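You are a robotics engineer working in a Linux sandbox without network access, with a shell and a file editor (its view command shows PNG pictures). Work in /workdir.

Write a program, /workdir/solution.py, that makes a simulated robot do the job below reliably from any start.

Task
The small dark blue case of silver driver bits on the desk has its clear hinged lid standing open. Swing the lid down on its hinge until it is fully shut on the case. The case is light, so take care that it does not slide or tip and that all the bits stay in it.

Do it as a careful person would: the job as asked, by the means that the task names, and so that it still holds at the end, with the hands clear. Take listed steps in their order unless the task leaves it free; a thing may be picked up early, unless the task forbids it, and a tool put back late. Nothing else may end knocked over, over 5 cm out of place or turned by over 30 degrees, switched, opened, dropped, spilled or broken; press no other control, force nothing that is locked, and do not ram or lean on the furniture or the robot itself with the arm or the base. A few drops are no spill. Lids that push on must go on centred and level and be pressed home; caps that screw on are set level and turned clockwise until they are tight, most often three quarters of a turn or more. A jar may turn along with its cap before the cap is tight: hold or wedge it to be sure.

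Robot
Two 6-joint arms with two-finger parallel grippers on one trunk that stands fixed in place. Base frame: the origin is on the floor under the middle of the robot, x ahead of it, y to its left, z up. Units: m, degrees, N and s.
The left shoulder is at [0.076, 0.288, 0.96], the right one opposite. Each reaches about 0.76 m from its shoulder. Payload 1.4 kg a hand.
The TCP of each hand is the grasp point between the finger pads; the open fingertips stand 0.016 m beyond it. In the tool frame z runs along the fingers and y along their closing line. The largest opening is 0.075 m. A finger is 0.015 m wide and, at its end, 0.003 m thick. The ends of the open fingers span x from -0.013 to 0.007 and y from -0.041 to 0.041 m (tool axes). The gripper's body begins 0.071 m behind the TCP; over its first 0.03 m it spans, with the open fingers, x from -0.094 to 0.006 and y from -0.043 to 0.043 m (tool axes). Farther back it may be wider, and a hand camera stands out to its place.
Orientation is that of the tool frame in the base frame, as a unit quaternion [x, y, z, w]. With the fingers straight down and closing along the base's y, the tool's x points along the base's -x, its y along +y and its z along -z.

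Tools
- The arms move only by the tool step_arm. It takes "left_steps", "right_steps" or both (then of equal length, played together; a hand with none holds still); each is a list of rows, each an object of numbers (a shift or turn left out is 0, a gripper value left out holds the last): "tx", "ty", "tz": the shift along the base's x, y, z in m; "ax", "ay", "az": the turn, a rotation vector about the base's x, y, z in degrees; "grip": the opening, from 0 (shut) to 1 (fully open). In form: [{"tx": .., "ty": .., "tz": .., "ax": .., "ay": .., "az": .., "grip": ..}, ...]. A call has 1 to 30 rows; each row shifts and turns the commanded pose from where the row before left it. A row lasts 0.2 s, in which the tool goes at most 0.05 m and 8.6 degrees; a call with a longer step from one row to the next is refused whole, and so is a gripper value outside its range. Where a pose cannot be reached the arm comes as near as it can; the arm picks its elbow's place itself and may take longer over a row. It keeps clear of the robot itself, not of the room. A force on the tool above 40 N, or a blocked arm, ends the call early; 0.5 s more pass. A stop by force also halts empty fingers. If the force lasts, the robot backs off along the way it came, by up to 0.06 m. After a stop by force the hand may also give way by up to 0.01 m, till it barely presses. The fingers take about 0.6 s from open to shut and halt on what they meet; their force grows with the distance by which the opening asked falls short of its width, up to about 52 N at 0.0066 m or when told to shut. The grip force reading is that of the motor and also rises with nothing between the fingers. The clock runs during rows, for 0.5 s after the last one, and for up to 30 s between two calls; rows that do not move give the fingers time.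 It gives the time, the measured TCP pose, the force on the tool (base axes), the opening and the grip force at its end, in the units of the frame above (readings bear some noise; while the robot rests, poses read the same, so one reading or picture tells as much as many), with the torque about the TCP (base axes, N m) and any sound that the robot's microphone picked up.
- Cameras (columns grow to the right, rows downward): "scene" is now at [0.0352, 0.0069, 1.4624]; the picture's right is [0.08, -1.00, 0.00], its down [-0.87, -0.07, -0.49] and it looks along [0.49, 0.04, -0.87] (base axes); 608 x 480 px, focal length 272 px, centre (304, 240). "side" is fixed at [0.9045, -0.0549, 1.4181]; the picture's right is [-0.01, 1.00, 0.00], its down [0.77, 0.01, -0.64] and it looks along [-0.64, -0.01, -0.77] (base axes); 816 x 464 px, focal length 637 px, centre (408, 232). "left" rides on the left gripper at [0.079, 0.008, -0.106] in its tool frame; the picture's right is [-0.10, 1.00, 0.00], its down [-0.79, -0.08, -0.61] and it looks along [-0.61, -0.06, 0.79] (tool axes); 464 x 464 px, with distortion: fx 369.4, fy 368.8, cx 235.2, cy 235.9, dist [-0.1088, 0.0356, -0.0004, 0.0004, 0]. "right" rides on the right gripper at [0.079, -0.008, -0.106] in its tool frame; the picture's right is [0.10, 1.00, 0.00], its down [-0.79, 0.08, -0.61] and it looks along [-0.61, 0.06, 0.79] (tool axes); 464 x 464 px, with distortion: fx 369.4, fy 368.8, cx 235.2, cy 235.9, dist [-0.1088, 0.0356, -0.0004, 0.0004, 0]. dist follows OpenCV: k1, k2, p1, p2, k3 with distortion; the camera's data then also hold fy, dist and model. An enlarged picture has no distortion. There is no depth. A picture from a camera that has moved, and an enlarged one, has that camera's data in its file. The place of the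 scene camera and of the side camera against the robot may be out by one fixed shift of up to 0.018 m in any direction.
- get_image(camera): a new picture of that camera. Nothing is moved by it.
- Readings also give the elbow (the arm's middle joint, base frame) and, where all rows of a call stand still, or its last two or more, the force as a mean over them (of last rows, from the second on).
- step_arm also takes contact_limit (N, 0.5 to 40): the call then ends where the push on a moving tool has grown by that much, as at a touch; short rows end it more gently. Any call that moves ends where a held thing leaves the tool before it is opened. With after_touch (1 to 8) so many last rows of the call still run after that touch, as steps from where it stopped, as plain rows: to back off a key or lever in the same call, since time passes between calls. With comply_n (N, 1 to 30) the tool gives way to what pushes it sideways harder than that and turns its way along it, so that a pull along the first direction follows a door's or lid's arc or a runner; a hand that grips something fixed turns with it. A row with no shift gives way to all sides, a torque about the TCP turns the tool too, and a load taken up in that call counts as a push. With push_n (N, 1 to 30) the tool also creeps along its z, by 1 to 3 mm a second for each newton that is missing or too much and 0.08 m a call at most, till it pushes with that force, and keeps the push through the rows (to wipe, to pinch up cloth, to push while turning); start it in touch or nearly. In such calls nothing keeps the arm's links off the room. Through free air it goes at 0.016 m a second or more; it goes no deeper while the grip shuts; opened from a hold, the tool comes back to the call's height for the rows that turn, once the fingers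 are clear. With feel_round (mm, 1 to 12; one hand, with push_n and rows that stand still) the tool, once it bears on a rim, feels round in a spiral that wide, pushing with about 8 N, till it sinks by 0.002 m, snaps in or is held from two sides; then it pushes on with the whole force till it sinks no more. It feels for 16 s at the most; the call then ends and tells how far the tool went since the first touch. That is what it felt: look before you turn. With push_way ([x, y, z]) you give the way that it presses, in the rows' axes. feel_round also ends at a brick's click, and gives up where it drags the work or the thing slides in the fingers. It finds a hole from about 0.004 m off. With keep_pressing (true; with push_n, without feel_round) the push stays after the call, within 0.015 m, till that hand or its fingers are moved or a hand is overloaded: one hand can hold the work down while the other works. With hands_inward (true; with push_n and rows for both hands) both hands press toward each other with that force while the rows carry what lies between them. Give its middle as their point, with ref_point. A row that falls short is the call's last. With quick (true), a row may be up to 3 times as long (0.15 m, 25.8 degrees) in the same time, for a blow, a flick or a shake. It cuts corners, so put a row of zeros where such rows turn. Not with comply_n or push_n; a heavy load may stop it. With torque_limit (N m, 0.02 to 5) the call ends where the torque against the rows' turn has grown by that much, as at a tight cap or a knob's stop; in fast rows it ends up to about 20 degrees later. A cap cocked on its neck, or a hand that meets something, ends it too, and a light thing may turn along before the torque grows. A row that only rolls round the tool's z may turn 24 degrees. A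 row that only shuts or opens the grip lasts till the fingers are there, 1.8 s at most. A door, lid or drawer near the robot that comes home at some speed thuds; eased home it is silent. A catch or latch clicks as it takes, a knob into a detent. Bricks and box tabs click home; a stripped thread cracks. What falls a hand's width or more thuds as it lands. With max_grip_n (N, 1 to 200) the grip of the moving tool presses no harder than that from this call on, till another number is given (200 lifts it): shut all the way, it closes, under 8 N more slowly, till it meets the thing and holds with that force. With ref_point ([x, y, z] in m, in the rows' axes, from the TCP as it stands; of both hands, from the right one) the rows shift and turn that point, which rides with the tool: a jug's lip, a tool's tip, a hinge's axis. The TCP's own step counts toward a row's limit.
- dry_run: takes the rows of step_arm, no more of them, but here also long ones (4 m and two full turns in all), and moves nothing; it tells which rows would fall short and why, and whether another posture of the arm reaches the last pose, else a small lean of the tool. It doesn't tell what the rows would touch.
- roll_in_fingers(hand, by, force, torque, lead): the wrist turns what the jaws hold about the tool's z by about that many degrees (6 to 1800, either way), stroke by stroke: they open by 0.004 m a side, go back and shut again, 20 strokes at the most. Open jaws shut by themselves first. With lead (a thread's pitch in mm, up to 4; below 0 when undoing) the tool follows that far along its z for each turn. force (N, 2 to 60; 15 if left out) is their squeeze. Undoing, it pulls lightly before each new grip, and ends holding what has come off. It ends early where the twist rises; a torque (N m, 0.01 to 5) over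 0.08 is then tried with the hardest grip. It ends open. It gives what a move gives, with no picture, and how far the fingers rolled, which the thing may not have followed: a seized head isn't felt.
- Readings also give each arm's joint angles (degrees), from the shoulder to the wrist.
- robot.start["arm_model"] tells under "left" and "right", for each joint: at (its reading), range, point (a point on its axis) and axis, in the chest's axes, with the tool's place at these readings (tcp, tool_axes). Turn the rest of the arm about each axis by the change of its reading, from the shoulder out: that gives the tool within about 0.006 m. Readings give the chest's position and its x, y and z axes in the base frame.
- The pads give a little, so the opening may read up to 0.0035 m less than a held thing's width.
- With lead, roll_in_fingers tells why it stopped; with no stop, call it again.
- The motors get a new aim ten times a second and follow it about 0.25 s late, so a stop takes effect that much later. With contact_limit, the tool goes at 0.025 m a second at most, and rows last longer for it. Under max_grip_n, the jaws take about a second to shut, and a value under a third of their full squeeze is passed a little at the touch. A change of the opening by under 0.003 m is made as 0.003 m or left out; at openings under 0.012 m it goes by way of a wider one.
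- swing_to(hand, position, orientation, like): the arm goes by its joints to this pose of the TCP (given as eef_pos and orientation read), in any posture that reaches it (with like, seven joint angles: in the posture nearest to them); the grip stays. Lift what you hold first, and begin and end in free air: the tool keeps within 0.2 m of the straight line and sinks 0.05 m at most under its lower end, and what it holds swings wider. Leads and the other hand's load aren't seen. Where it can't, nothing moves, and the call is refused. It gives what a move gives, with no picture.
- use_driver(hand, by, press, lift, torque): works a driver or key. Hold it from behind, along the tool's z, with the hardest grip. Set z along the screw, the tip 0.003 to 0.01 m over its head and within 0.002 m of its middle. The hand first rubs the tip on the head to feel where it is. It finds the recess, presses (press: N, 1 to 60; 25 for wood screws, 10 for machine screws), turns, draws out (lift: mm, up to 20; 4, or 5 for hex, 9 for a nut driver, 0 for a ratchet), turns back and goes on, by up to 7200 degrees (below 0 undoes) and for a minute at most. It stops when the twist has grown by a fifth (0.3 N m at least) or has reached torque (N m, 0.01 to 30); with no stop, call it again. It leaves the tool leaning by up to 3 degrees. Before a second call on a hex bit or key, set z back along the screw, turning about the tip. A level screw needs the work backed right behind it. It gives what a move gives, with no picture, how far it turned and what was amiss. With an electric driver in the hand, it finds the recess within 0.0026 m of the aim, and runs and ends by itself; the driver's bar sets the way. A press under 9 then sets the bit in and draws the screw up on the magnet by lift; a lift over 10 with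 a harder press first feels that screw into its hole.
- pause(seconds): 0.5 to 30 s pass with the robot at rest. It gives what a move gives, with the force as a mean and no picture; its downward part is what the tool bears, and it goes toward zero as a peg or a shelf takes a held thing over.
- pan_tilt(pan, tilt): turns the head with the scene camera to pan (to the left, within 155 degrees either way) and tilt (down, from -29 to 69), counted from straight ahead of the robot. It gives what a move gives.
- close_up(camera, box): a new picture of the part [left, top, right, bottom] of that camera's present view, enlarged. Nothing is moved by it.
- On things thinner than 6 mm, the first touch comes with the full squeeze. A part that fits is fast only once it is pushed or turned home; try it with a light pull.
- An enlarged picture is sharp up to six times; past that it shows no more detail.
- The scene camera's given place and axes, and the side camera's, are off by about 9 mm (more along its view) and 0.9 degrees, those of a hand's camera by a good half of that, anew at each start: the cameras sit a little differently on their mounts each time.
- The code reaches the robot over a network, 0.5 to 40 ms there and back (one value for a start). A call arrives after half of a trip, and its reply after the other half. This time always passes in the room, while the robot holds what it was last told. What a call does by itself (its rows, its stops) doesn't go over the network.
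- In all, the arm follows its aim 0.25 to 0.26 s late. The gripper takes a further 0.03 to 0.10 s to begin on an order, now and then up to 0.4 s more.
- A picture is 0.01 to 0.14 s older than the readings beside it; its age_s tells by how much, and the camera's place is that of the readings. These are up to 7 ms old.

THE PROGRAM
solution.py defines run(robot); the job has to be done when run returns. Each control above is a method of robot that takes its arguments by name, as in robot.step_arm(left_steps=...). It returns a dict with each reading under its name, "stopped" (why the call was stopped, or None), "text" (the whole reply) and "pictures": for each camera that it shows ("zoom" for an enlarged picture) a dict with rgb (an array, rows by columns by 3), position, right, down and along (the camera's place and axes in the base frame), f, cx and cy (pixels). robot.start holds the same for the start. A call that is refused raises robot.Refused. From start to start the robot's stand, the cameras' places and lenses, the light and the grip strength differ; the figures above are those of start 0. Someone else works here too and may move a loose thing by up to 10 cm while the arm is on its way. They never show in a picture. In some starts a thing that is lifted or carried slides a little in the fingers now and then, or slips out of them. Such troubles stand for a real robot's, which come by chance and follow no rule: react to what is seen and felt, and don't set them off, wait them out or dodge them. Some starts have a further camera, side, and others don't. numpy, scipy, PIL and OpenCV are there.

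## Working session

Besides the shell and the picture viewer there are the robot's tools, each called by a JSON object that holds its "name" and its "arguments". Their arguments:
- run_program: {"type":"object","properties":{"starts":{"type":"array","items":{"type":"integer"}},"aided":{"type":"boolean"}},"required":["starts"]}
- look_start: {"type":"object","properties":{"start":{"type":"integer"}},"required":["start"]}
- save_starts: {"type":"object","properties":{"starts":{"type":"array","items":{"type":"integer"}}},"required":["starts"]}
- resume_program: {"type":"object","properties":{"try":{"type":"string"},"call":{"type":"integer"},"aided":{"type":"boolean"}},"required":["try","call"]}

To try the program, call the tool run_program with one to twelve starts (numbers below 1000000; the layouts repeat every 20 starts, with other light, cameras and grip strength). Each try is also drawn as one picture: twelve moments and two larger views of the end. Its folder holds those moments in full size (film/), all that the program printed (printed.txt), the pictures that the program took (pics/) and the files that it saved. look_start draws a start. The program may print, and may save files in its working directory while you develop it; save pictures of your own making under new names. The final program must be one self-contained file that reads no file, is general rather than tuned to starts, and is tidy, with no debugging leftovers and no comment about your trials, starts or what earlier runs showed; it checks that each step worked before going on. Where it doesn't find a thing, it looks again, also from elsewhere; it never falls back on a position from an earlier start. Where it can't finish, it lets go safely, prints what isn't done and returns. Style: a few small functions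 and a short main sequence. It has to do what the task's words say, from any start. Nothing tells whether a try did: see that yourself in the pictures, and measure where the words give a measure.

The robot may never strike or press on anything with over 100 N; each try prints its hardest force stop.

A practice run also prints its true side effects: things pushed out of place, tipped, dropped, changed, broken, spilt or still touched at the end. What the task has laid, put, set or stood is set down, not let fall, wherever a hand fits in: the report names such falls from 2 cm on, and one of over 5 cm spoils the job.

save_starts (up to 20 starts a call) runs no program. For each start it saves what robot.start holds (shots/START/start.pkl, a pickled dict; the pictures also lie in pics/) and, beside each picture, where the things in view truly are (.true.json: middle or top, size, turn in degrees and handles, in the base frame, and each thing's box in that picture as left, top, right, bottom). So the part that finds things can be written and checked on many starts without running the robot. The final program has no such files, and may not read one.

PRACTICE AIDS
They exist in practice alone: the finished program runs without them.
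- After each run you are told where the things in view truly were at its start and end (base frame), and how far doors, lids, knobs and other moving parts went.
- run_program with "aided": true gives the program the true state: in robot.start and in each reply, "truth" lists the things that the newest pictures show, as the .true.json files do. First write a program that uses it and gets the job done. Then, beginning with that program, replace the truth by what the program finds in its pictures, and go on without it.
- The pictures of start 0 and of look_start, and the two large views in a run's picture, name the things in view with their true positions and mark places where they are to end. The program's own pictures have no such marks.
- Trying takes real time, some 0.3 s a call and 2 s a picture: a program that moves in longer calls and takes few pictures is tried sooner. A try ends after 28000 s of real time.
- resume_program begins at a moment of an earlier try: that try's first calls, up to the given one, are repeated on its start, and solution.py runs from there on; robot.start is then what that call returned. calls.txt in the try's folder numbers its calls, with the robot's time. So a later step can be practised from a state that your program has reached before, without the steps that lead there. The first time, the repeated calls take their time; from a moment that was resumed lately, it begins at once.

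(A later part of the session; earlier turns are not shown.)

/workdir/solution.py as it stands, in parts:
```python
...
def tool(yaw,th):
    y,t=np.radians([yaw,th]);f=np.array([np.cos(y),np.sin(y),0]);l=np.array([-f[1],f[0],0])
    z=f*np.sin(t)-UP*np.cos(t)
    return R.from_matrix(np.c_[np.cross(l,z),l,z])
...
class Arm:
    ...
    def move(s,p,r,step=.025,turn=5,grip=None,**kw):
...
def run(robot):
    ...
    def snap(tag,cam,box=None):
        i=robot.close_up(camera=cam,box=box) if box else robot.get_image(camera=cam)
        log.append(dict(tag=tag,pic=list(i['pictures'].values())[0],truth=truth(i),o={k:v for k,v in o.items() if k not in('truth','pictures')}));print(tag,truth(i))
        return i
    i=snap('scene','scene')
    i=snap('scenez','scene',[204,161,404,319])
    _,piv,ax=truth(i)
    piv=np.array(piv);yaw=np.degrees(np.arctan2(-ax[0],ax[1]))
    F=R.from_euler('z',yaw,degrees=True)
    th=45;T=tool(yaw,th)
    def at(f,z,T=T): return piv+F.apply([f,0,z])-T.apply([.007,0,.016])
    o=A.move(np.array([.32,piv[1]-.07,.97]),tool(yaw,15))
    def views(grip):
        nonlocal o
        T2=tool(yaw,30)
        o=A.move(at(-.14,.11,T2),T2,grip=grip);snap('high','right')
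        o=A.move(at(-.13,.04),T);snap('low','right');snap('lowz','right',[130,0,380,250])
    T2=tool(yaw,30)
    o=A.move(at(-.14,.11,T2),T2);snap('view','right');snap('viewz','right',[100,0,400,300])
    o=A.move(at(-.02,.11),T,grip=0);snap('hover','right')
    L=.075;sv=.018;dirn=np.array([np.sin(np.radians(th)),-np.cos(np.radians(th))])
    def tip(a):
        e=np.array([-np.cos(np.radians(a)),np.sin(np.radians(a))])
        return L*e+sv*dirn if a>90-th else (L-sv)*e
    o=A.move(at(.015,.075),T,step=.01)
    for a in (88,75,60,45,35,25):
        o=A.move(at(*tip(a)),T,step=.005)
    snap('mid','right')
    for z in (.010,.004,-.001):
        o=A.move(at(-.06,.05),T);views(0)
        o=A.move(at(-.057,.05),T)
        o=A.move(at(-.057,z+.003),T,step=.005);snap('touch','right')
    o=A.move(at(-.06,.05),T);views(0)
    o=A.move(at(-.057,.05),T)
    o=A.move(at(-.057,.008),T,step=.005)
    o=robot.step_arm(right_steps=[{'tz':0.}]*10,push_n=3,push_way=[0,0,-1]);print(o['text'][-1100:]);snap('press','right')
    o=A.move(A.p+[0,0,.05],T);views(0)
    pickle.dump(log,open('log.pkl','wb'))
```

```bash
cd /workdir; grep -E "^(t |touch|mid|press)" runs/004_start1/printed.txt | sed 's/, \[-0.24, 0.97, 0.0\])//; s/None None \[\]//' ; echo; grep -E "^(t |touch|mid|press)" runs/004_start3/printed.txt | sed 's/, \[-0.24, 0.97, 0.0\])//; s/None None \[\]//'
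cat > showlog.py <<'E'
import sys,pickle,cv2,numpy as np
out,cols,w,tags=sys.argv[1],int(sys.argv[2]),int(sys.argv[3]),sys.argv[4].split(',');ims=[]
for r in sys.argv[5:]:
  for e in pickle.load(open(f'{r}/log.pkl','rb')):
    if e['tag'] not in tags: continue
    im=e['pic']['rgb'][:,:,::-1]
    if e['pic']['down'][2]>0: im=im[::-1,::-1]
    h=int(w*im.shape[0]/im.shape[1]) if not ims else ims[0].shape[0]
    im=cv2.resize(np.ascontiguousarray(im),(w,h),interpolation=cv2.INTER_AREA);cv2.putText(im,f"{r[5:]} {e['tag']} {e['truth'][0]}",(3,14),0,.5,(0,255,255),1);ims.append(im)
while len(ims)%cols:ims.append(ims[0]*0)
cv2.imwrite(out,np.vstack([np.hstack(ims[i:i+cols]) for i in range(0,len(ims),cols)]))
E
python3 showlog.py a.png 4 464 lowz runs/004_start1 runs/004_start3;python3 showlog.py b.png 4 464 scenez,view,viewz,hover,high runs/004_start1 runs/004_start3
```

```text
t 1.4 cmd [0.28 0.27 0.99] err [ 0.0023 -0.0026  0.0003] F [3.1, -1.8, 0.2]  (75.0, [0.59, 0.04, 0.772]
t 3.3 cmd [ 0.28 -0.27  0.99] err [0.0005 0.0001 0.0003] F [-0.1, 1.3, -1.5]  (75.0, [0.59, 0.04, 0.772]
t 7.0 cmd [ 0.32 -0.03  0.97] err [-0.0014 -0.0032 -0.0004] F [-4.7, -4.9, -3.9]  (75.0, [0.59, 0.04, 0.772]
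t 9.1 cmd [0.4522 0.0059 0.8994] err [-0.004   0.001   0.0023] F [-7.7, -6.3, -0.4]  (75.0, [0.59, 0.04, 0.772]
t 10.7 cmd [0.5644 0.0337 0.8983] err [-0.0063  0.0005  0.0037] F [-10.5, -6.5, -0.1]  (75.0, [0.59, 0.04, 0.772]
t 12.3 cmd [0.5984 0.0421 0.8633] err [-0.003   0.0015  0.0063] F [-10.1, -7.6, -0.4]  (75.0, [0.59, 0.04, 0.772]
t 13.4 cmd [0.5936 0.0409 0.8505] err [-0.0012  0.0011  0.0031] F [3.9, 3.3, 1.0]  (75.0, [0.59, 0.04, 0.772]
t 14.8 cmd [0.5773 0.0369 0.848 ] err [-0.0012 -0.0029 -0.0081] F [7.5, 5.1, -1.2]  (63.8, [0.59, 0.04, 0.772]
t 16.1 cmd [0.5598 0.0325 0.8405] err [-0.0003 -0.0023 -0.0094] F [7.1, 4.8, 0.0]  (50.0, [0.59, 0.04, 0.772]
t 17.4 cmd [0.5447 0.0288 0.8286] err [-0.0012 -0.0024 -0.0082] F [5.2, 3.4, -1.3]  (30.6, [0.59, 0.04, 0.772]
t 18.4 cmd [0.5385 0.0273 0.821 ] err [-0.0007 -0.0023 -0.0076] F [6.1, 4.6, -2.3]  (20.8, [0.59, 0.04, 0.772]
t 19.3 cmd [0.5337 0.0261 0.8124] err [-0.0005 -0.0012 -0.0065] F [8.7, 6.1, -2.7]  (12.0, [0.59, 0.04, 0.772]
mid (11.9, [0.59, 0.04, 0.772]
t 20.3 cmd [0.5256 0.0241 0.8383] err [ 0.0013 -0.0004 -0.0052] F [5.3, 4.4, -1.7]  (11.5, [0.59, 0.04, 0.772]
t 21.6 cmd [0.4522 0.0059 0.8994] err [-0.0009 -0.004  -0.0088] F [-0.6, -0.1, -3.2]  (11.5, [0.59, 0.04, 0.772]
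t 23.0 cmd [0.4576 0.0072 0.8283] err [0.0009 0.0006 0.0033] F [0.1, 0.4, 2.0]  (11.5, [0.59, 0.04, 0.772]
t 24.2 cmd [0.5285 0.0248 0.8383] err [-0.0019 -0.0009  0.0049] F [-7.6, -6.1, 1.1]  (11.5, [0.59, 0.04, 0.772]
t 26.3 cmd [0.5285 0.0248 0.8013] err [0.001  0.0018 0.0091] F [-1.4, -0.3, 2.8]  (11.5, [0.59, 0.04, 0.772]
touch (11.5, [0.59, 0.04, 0.772]
t 27.3 cmd [0.5256 0.0241 0.8383] err [-0.0043 -0.0038 -0.0117] F [-0.2, 0.1, -3.0]  (11.5, [0.59, 0.04, 0.772]
t 28.6 cmd [0.4522 0.0059 0.8994] err [-0.0011 -0.004  -0.0096] F [0.6, 0.5, -3.0]  (11.5, [0.59, 0.04, 0.772]
t 30.2 cmd [0.4576 0.0072 0.8283] err [ 0.001 -0.     0.001] F [3.7, 1.8, 0.2]  (11.5, [0.59, 0.04, 0.772]
t 31.4 cmd [0.5285 0.0248 0.8383] err [-0.0011 -0.0009  0.0042] F [-8.3, -7.1, 0.4]  (11.5, [0.59, 0.04, 0.772]
t 33.7 cmd [0.5285 0.0248 0.7953] err [0.0016 0.0017 0.0088] F [-0.1, -0.5, 2.5]  (11.1, [0.59, 0.04, 0.772]
touch (11.1, [0.59, 0.04, 0.772]
t 34.7 cmd [0.5256 0.0241 0.8383] err [-0.0026 -0.0022 -0.0135] F [-2.8, -3.0, -2.9]  (9.6, [0.59, 0.04, 0.772]
t 36.0 cmd [0.4522 0.0059 0.8994] err [-0.0002 -0.0042 -0.0093] F [-0.1, -0.8, -2.5]  (9.6, [0.59, 0.04, 0.772]
t 37.4 cmd [0.4576 0.0072 0.8283] err [0.0045 0.0007 0.0036] F [3.3, 1.7, 1.3]  (9.6, [0.59, 0.04, 0.772]
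t 38.5 cmd [0.5285 0.0248 0.8383] err [ 0.0008 -0.0004  0.0063] F [-6.3, -6.4, 0.8]  (9.6, [0.59, 0.04, 0.772]
t 41.1 cmd [0.5285 0.0248 0.7903] err [0.0017 0.0011 0.0084] F [-0.9, -0.4, 2.4]  (5.6, [0.59, 0.04, 0.772]
touch (5.6, [0.59, 0.04, 0.772]
t 42.0 cmd [0.5256 0.0241 0.8383] err [-0.0035 -0.0036 -0.0123] F [-1.5, -1.6, -3.1]  (4.9, [0.59, 0.04, 0.772]
t 43.4 cmd [0.4522 0.0059 0.8994] err [ 0.0004 -0.0046 -0.0107] F [-0.9, -0.7, -2.7]  (4.9, [0.59, 0.04, 0.772]
t 44.8 cmd [0.4576 0.0072 0.8283] err [0.0013 0.0003 0.0024] F [-0.5, -1.9, 2.3]  (4.9, [0.59, 0.04, 0.772]
t 46.0 cmd [0.5285 0.0248 0.8383] err [-0.0013  0.0016  0.0044] F [-7.5, -5.0, 0.6]  (4.9, [0.59, 0.04, 0.772]
t 48.3 cmd [0.5285 0.0248 0.7963] err [0.0018 0.0023 0.008 ] F [-1.0, -0.3, 3.2]  (4.9, [0.59, 0.04, 0.772]
press (-0.0, [0.59, 0.041, 0.772]
t 52.0 cmd [0.5285 0.0248 0.8463] err [-0.0042 -0.0033 -0.0396] F [1.2, 2.0, -2.7]  (-0.0, [0.59, 0.041, 0.772]
t 53.3 cmd [0.4522 0.0059 0.8994] err [-0.0016 -0.0041 -0.035 ] F [6.3, 4.7, -1.4]  (-0.0, [0.59, 0.041, 0.772]
t 54.7 cmd [0.4576 0.0072 0.8283] err [ 0.0025  0.0013 -0.0175] F [0.9, -0.3, 4.2]  (-0.0, [0.59, 0.041, 0.772]

t 2.1 cmd [0.28 0.27 0.99] err [ 0.0008 -0.0013 -0.0008] F [2.0, -2.2, 1.6]  (75.0, [0.64, -0.01, 0.772]
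t 4.1 cmd [ 0.28 -0.27  0.99] err [ 0.0014  0.0013 -0.0011] F [4.1, 0.9, 2.1]  (75.0, [0.64, -0.01, 0.772]
t 7.4 cmd [ 0.32 -0.08  0.97] err [-0.0024 -0.0037  0.0002] F [-4.4, -4.3, -2.5]  (75.0, [0.64, -0.01, 0.772]
t 9.5 cmd [ 0.5022 -0.0441  0.8994] err [-0.0021  0.0022  0.0039] F [2.3, 1.8, -0.1]  (75.0, [0.64, -0.01, 0.772]
t 11.1 cmd [ 0.6144 -0.0163  0.8983] err [-0.0033  0.0019  0.0045] F [-10.2, -5.5, -0.1]  (75.0, [0.64, -0.01, 0.772]
t 12.6 cmd [ 0.6484 -0.0079  0.8633] err [0.0003 0.0022 0.0024] F [-11.5, -6.8, -0.3]  (75.0, [0.64, -0.01, 0.772]
t 13.9 cmd [ 0.6436 -0.0091  0.8505] err [-0.0024  0.0012 -0.0085] F [-2.5, -2.2, -0.6]  (72.7, [0.64, -0.01, 0.772]
t 15.3 cmd [ 0.6273 -0.0131  0.848 ] err [-0.0002 -0.0005 -0.0092] F [8.5, 5.3, -0.5]  (62.5, [0.64, -0.01, 0.772]
t 16.6 cmd [ 0.6098 -0.0175  0.8405] err [-0.0003 -0.0014 -0.0078] F [9.3, 4.7, -1.9]  (49.3, [0.64, -0.01, 0.772]
t 17.9 cmd [ 0.5947 -0.0212  0.8286] err [-0.0005  0.0001 -0.008 ] F [9.3, 5.1, -1.3]  (27.1, [0.64, -0.01, 0.772]
t 18.8 cmd [ 0.5885 -0.0227  0.821 ] err [-0.0014 -0.0006 -0.0082] F [6.4, 2.5, -1.9]  (15.8, [0.64, -0.01, 0.772]
t 19.8 cmd [ 0.5837 -0.0239  0.8124] err [-0.0017 -0.0007 -0.0081] F [4.7, 3.4, -1.2]  (6.0, [0.64, -0.01, 0.772]
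mid (6.0, [0.64, -0.01, 0.772]
t 20.7 cmd [ 0.5756 -0.0259  0.8383] err [ 0.0016  0.0018 -0.0049] F [6.8, 2.0, -1.5]  (6.0, [0.64, -0.01, 0.772]
t 22.1 cmd [ 0.5022 -0.0441  0.8994] err [-0.0009 -0.0002 -0.0099] F [-4.7, -3.4, -2.4]  (6.0, [0.64, -0.01, 0.772]
t 23.4 cmd [ 0.5076 -0.0428  0.8283] err [0.0016 0.0015 0.0014] F [1.8, 1.2, 0.6]  (6.0, [0.64, -0.01, 0.772]
t 24.6 cmd [ 0.5785 -0.0252  0.8383] err [-0.0002  0.0018  0.0053] F [-9.0, -4.8, 0.6]  (6.0, [0.64, -0.01, 0.772]
t 26.7 cmd [ 0.5785 -0.0252  0.8013] err [0.0015 0.0026 0.0099] F [-5.0, -2.2, 1.5]  (6.0, [0.64, -0.01, 0.772]
touch (6.0, [0.64, -0.01, 0.772]
t 27.7 cmd [ 0.5756 -0.0259  0.8383] err [-0.0039 -0.0008 -0.0132] F [-0.3, 0.2, -2.5]  (6.0, [0.64, -0.01, 0.772]
t 29.0 cmd [ 0.5022 -0.0441  0.8994] err [ 0.0008 -0.0016 -0.0095] F [-4.6, -3.7, -3.6]  (6.0, [0.64, -0.01, 0.772]
t 30.3 cmd [ 0.5076 -0.0428  0.8283] err [ 0.0023  0.0007 -0.0004] F [2.0, 0.7, 0.4]  (6.0, [0.64, -0.01, 0.772]
t 31.5 cmd [ 0.5785 -0.0252  0.8383] err [-0.0009  0.0039  0.0063] F [-7.0, -3.8, 1.0]  (6.0, [0.64, -0.01, 0.772]
t 33.8 cmd [ 0.5785 -0.0252  0.7953] err [0.0026 0.0034 0.0095] F [-0.1, 0.7, 1.1]  (6.0, [0.64, -0.01, 0.772]
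touch (6.0, [0.64, -0.01, 0.772]
t 34.8 cmd [ 0.5756 -0.0259  0.8383] err [-0.001  -0.0003 -0.007 ] F [4.7, 3.9, -2.0]  (6.0, [0.64, -0.01, 0.772]
t 36.1 cmd [ 0.5022 -0.0441  0.8994] err [ 0.0002 -0.002  -0.008 ] F [3.5, 1.5, -2.2]  (6.0, [0.64, -0.01, 0.772]
t 37.4 cmd [ 0.5076 -0.0428  0.8283] err [ 0.0033  0.0006 -0.0014] F [5.0, 1.9, -0.3]  (6.0, [0.64, -0.01, 0.772]
t 38.6 cmd [ 0.5785 -0.0252  0.8383] err [0.0002 0.0021 0.0054] F [-9.1, -5.4, 0.9]  (6.0, [0.64, -0.01, 0.772]
t 41.1 cmd [ 0.5785 -0.0252  0.7903] err [0.0024 0.0032 0.0099] F [0.1, 1.0, 1.3]  (3.1, [0.64, -0.01, 0.772]
touch (3.1, [0.64, -0.01, 0.772]
t 42.0 cmd [ 0.5756 -0.0259  0.8383] err [-0.0025 -0.0011 -0.0103] F [-1.0, 0.0, -2.8]  (2.2, [0.64, -0.01, 0.772]
t 43.4 cmd [ 0.5022 -0.0441  0.8994] err [ 0.0006 -0.0012 -0.0083] F [1.4, 0.1, -2.7]  (2.2, [0.64, -0.01, 0.772]
t 44.7 cmd [ 0.5076 -0.0428  0.8283] err [ 0.0032 -0.0005 -0.0011] F [-0.4, -0.3, 0.6]  (2.2, [0.64, -0.01, 0.772]
t 46.1 cmd [ 0.5785 -0.0252  0.8383] err [0.002  0.     0.0059] F [-9.9, -5.2, 1.3]  (2.2, [0.64, -0.01, 0.772]
t 48.4 cmd [ 0.5785 -0.0252  0.7963] err [0.0037 0.0022 0.0093] F [-2.3, -2.0, 1.9]  (2.2, [0.64, -0.01, 0.772]
press (-0.0, [0.643, -0.008, 0.772]
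t 52.0 cmd [ 0.5785 -0.0252  0.8463] err [-0.0031 -0.0006 -0.0331] F [-2.4, -2.6, -3.2]  (-0.0, [0.643, -0.008, 0.772]
t 53.6 cmd [ 0.5022 -0.0441  0.8994] err [ 0.0004 -0.0007 -0.0298] F [-4.7, -3.2, -2.0]  (-0.0, [0.643, -0.008, 0.772]
t 54.9 cmd [ 0.5076 -0.0428  0.8283] err [ 0.0035  0.0002 -0.0173] F [2.7, 1.4, 1.2]  (-0.0, [0.643, -0.008, 0.772]
```

View /workdir/a.png

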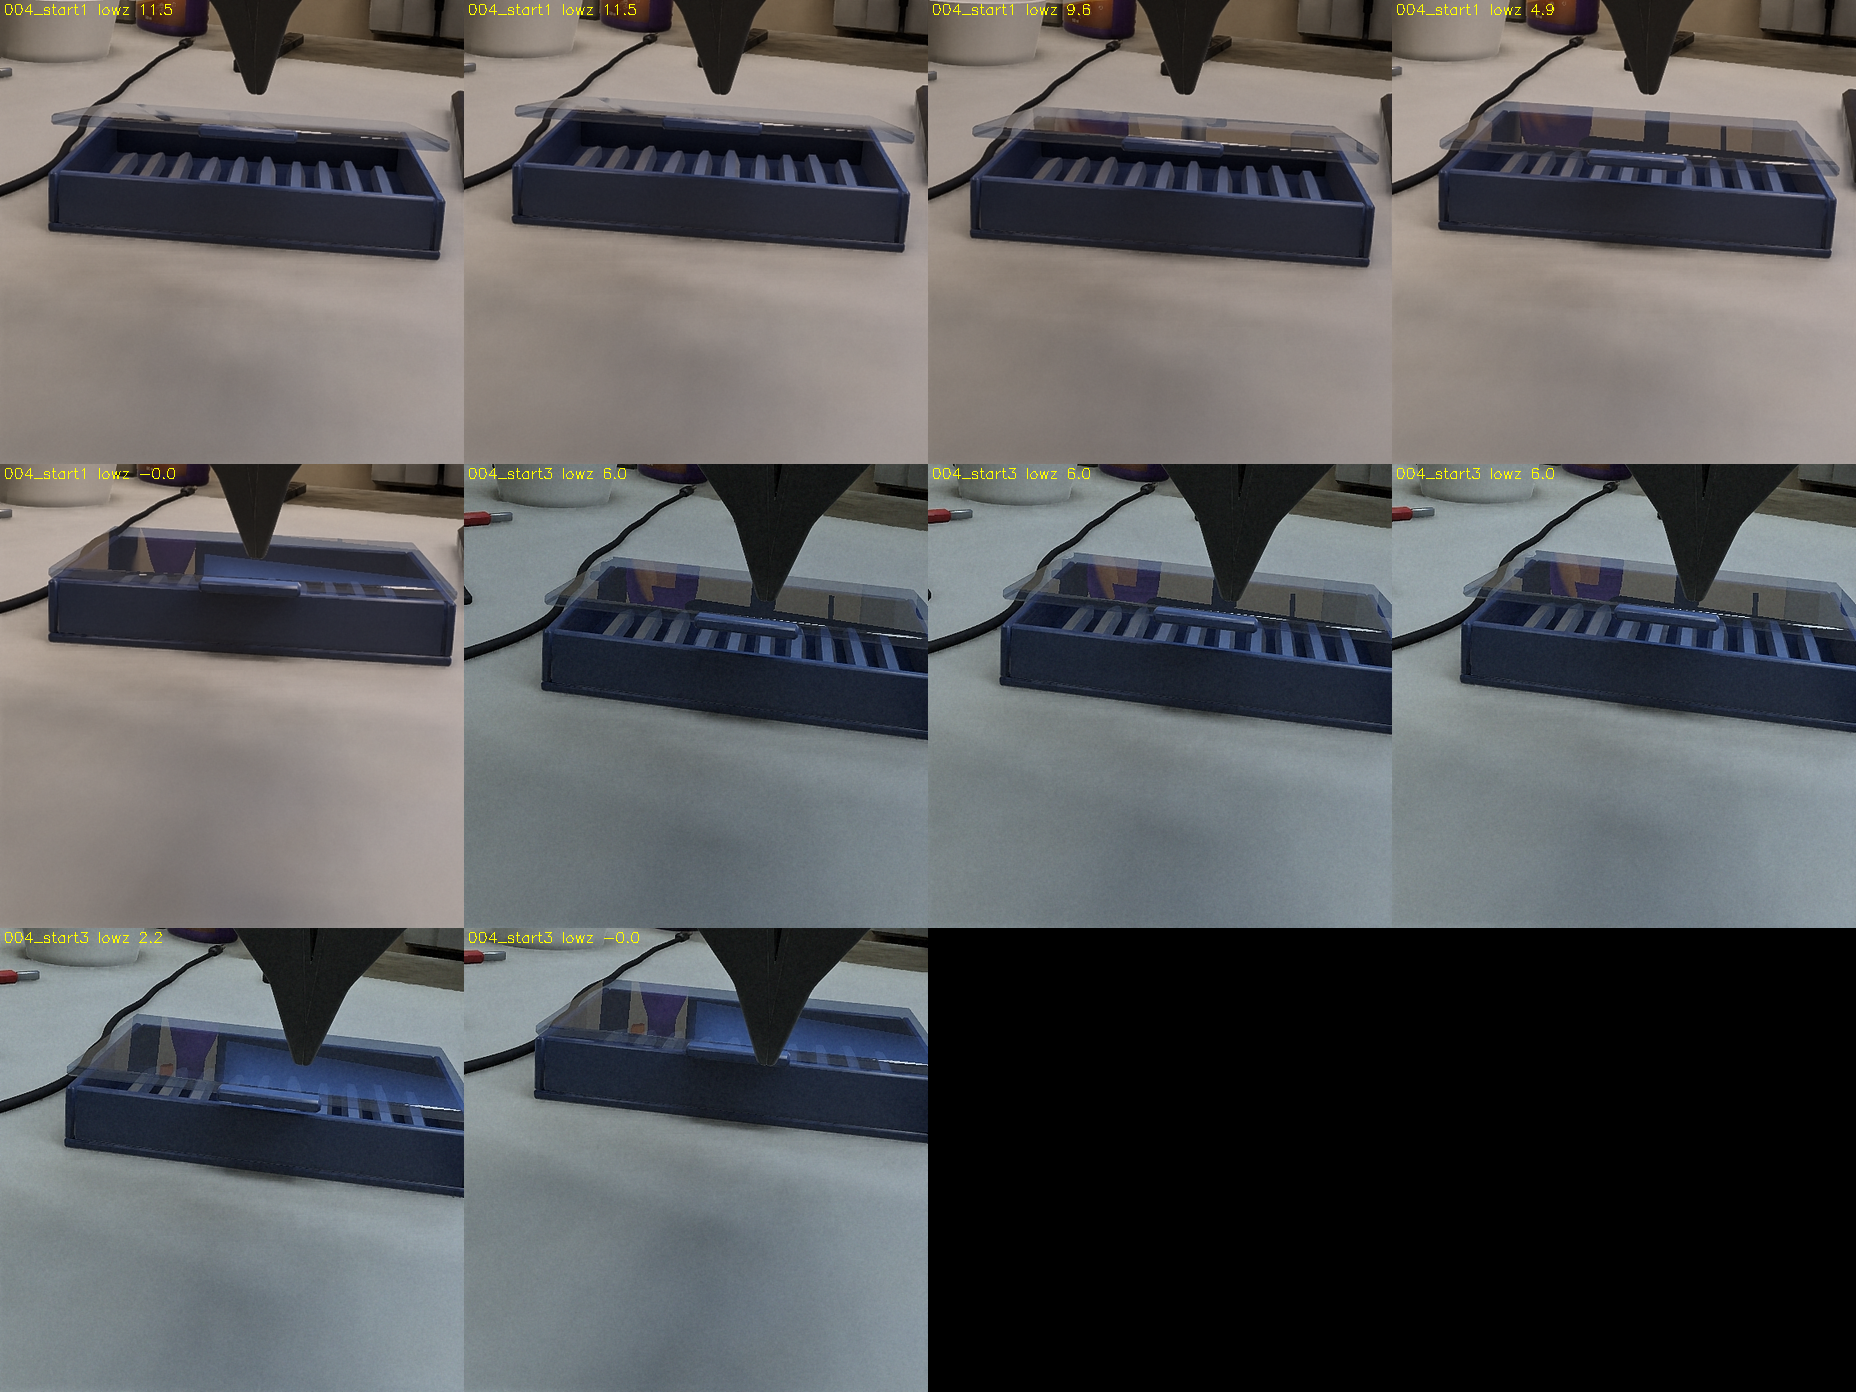

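View /workdir/b.png

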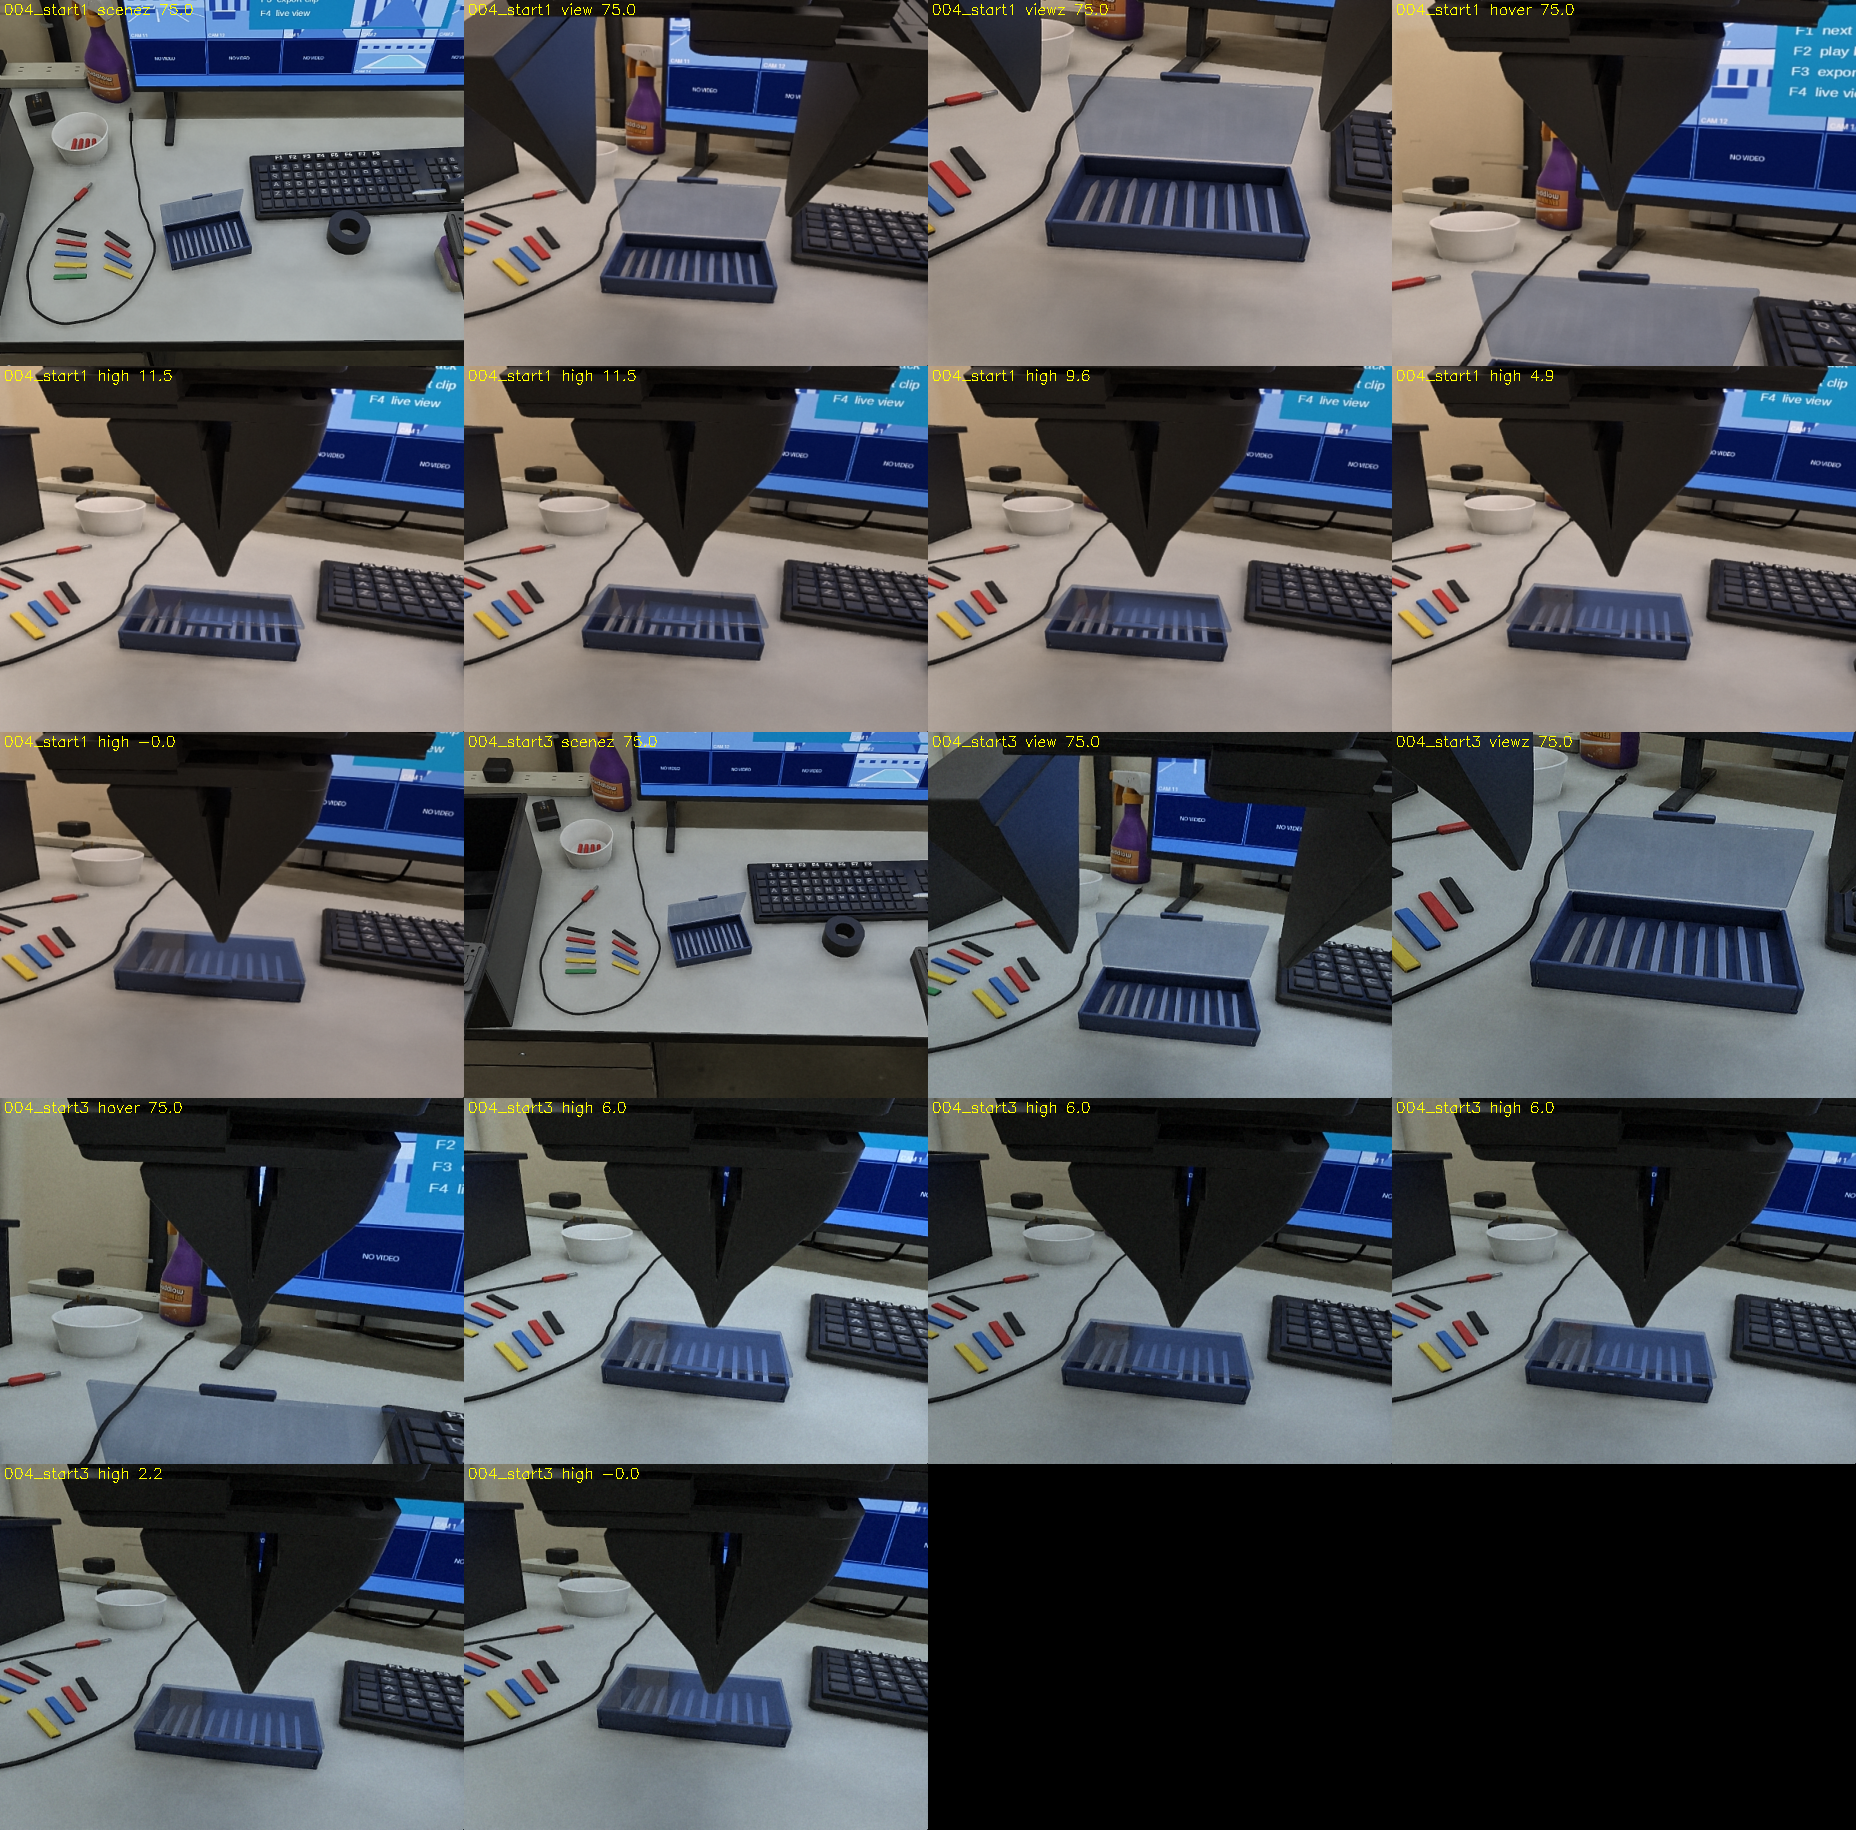

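```bash
cd /workdir; python3 - <<'E'
s=open('solution.py').read()
i=s.index("    o=A.move(np.array([.32,piv[1]-.07,.97])")
s=s[:i]+'''    o=A.move(np.array([.32,piv[1]-.07,.97]),tool(yaw,15))
    T2=tool(yaw,30)
    def views(high=True):
        nonlocal o
        if high:
            o=A.move(at(-.14,.11,T2),T2,grip=1);snap('highz','right',[70,0,430,360])
        o=A.move(at(-.135,.04),T,grip=1);snap('lowz','right',[90,0,410,320]);snap('lowzz','right',[170,50,330,210])
    o=A.move(at(-.14,.11,T2),T2);snap('viewz','right',[70,0,430,360])
    o=A.move(at(-.02,.11),T,grip=0);snap('hover','right',[100,0,400,300])
    L=.075;sv=.018;dirn=np.array([np.sin(np.radians(th)),-np.cos(np.radians(th))])
    def tip(a):
        e=np.array([-np.cos(np.radians(a)),np.sin(np.radians(a))])
        return L*e+sv*dirn if a>90-th else (L-sv)*e
    o=A.move(at(.015,.075),T,step=.01)
    rng=np.random.default_rng(int(s['head pan, tilt'][1]*10))
    stop=rng.choice([65,55,45,38,32])
    for a in (88,75,60,45,35):
        if a>stop: o=A.move(at(*tip(a)),T,step=.005)
    o=A.move(at(*tip(stop)),T,step=.005)
    o=A.move(A.p+[0.005,0,.045],T);views()
    o=A.move(at(-.1,.11),T,grip=0);o=A.move(at(-.02,.10),T)
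    for a in (60,45,35,rng.uniform(17,27)):
        o=A.move(at(*tip(a)),T,step=.005)
    o=A.move(A.p+[0.005,0,.045],T);views(False)
    o=A.move(at(-.057,.05),T,grip=0)
    o=A.move(at(-.057,.012),T,step=.008)
    for k in range(9):
        o=A.move(A.p+F.apply([-.0008,0,-.003]),T)
    o=A.move(A.p+[0.012,0,.055],T);views()
    pickle.dump(log,open('log.pkl','wb'))
'''
open('solution.py','w').write(s)
E
```

```text
(no output)
```

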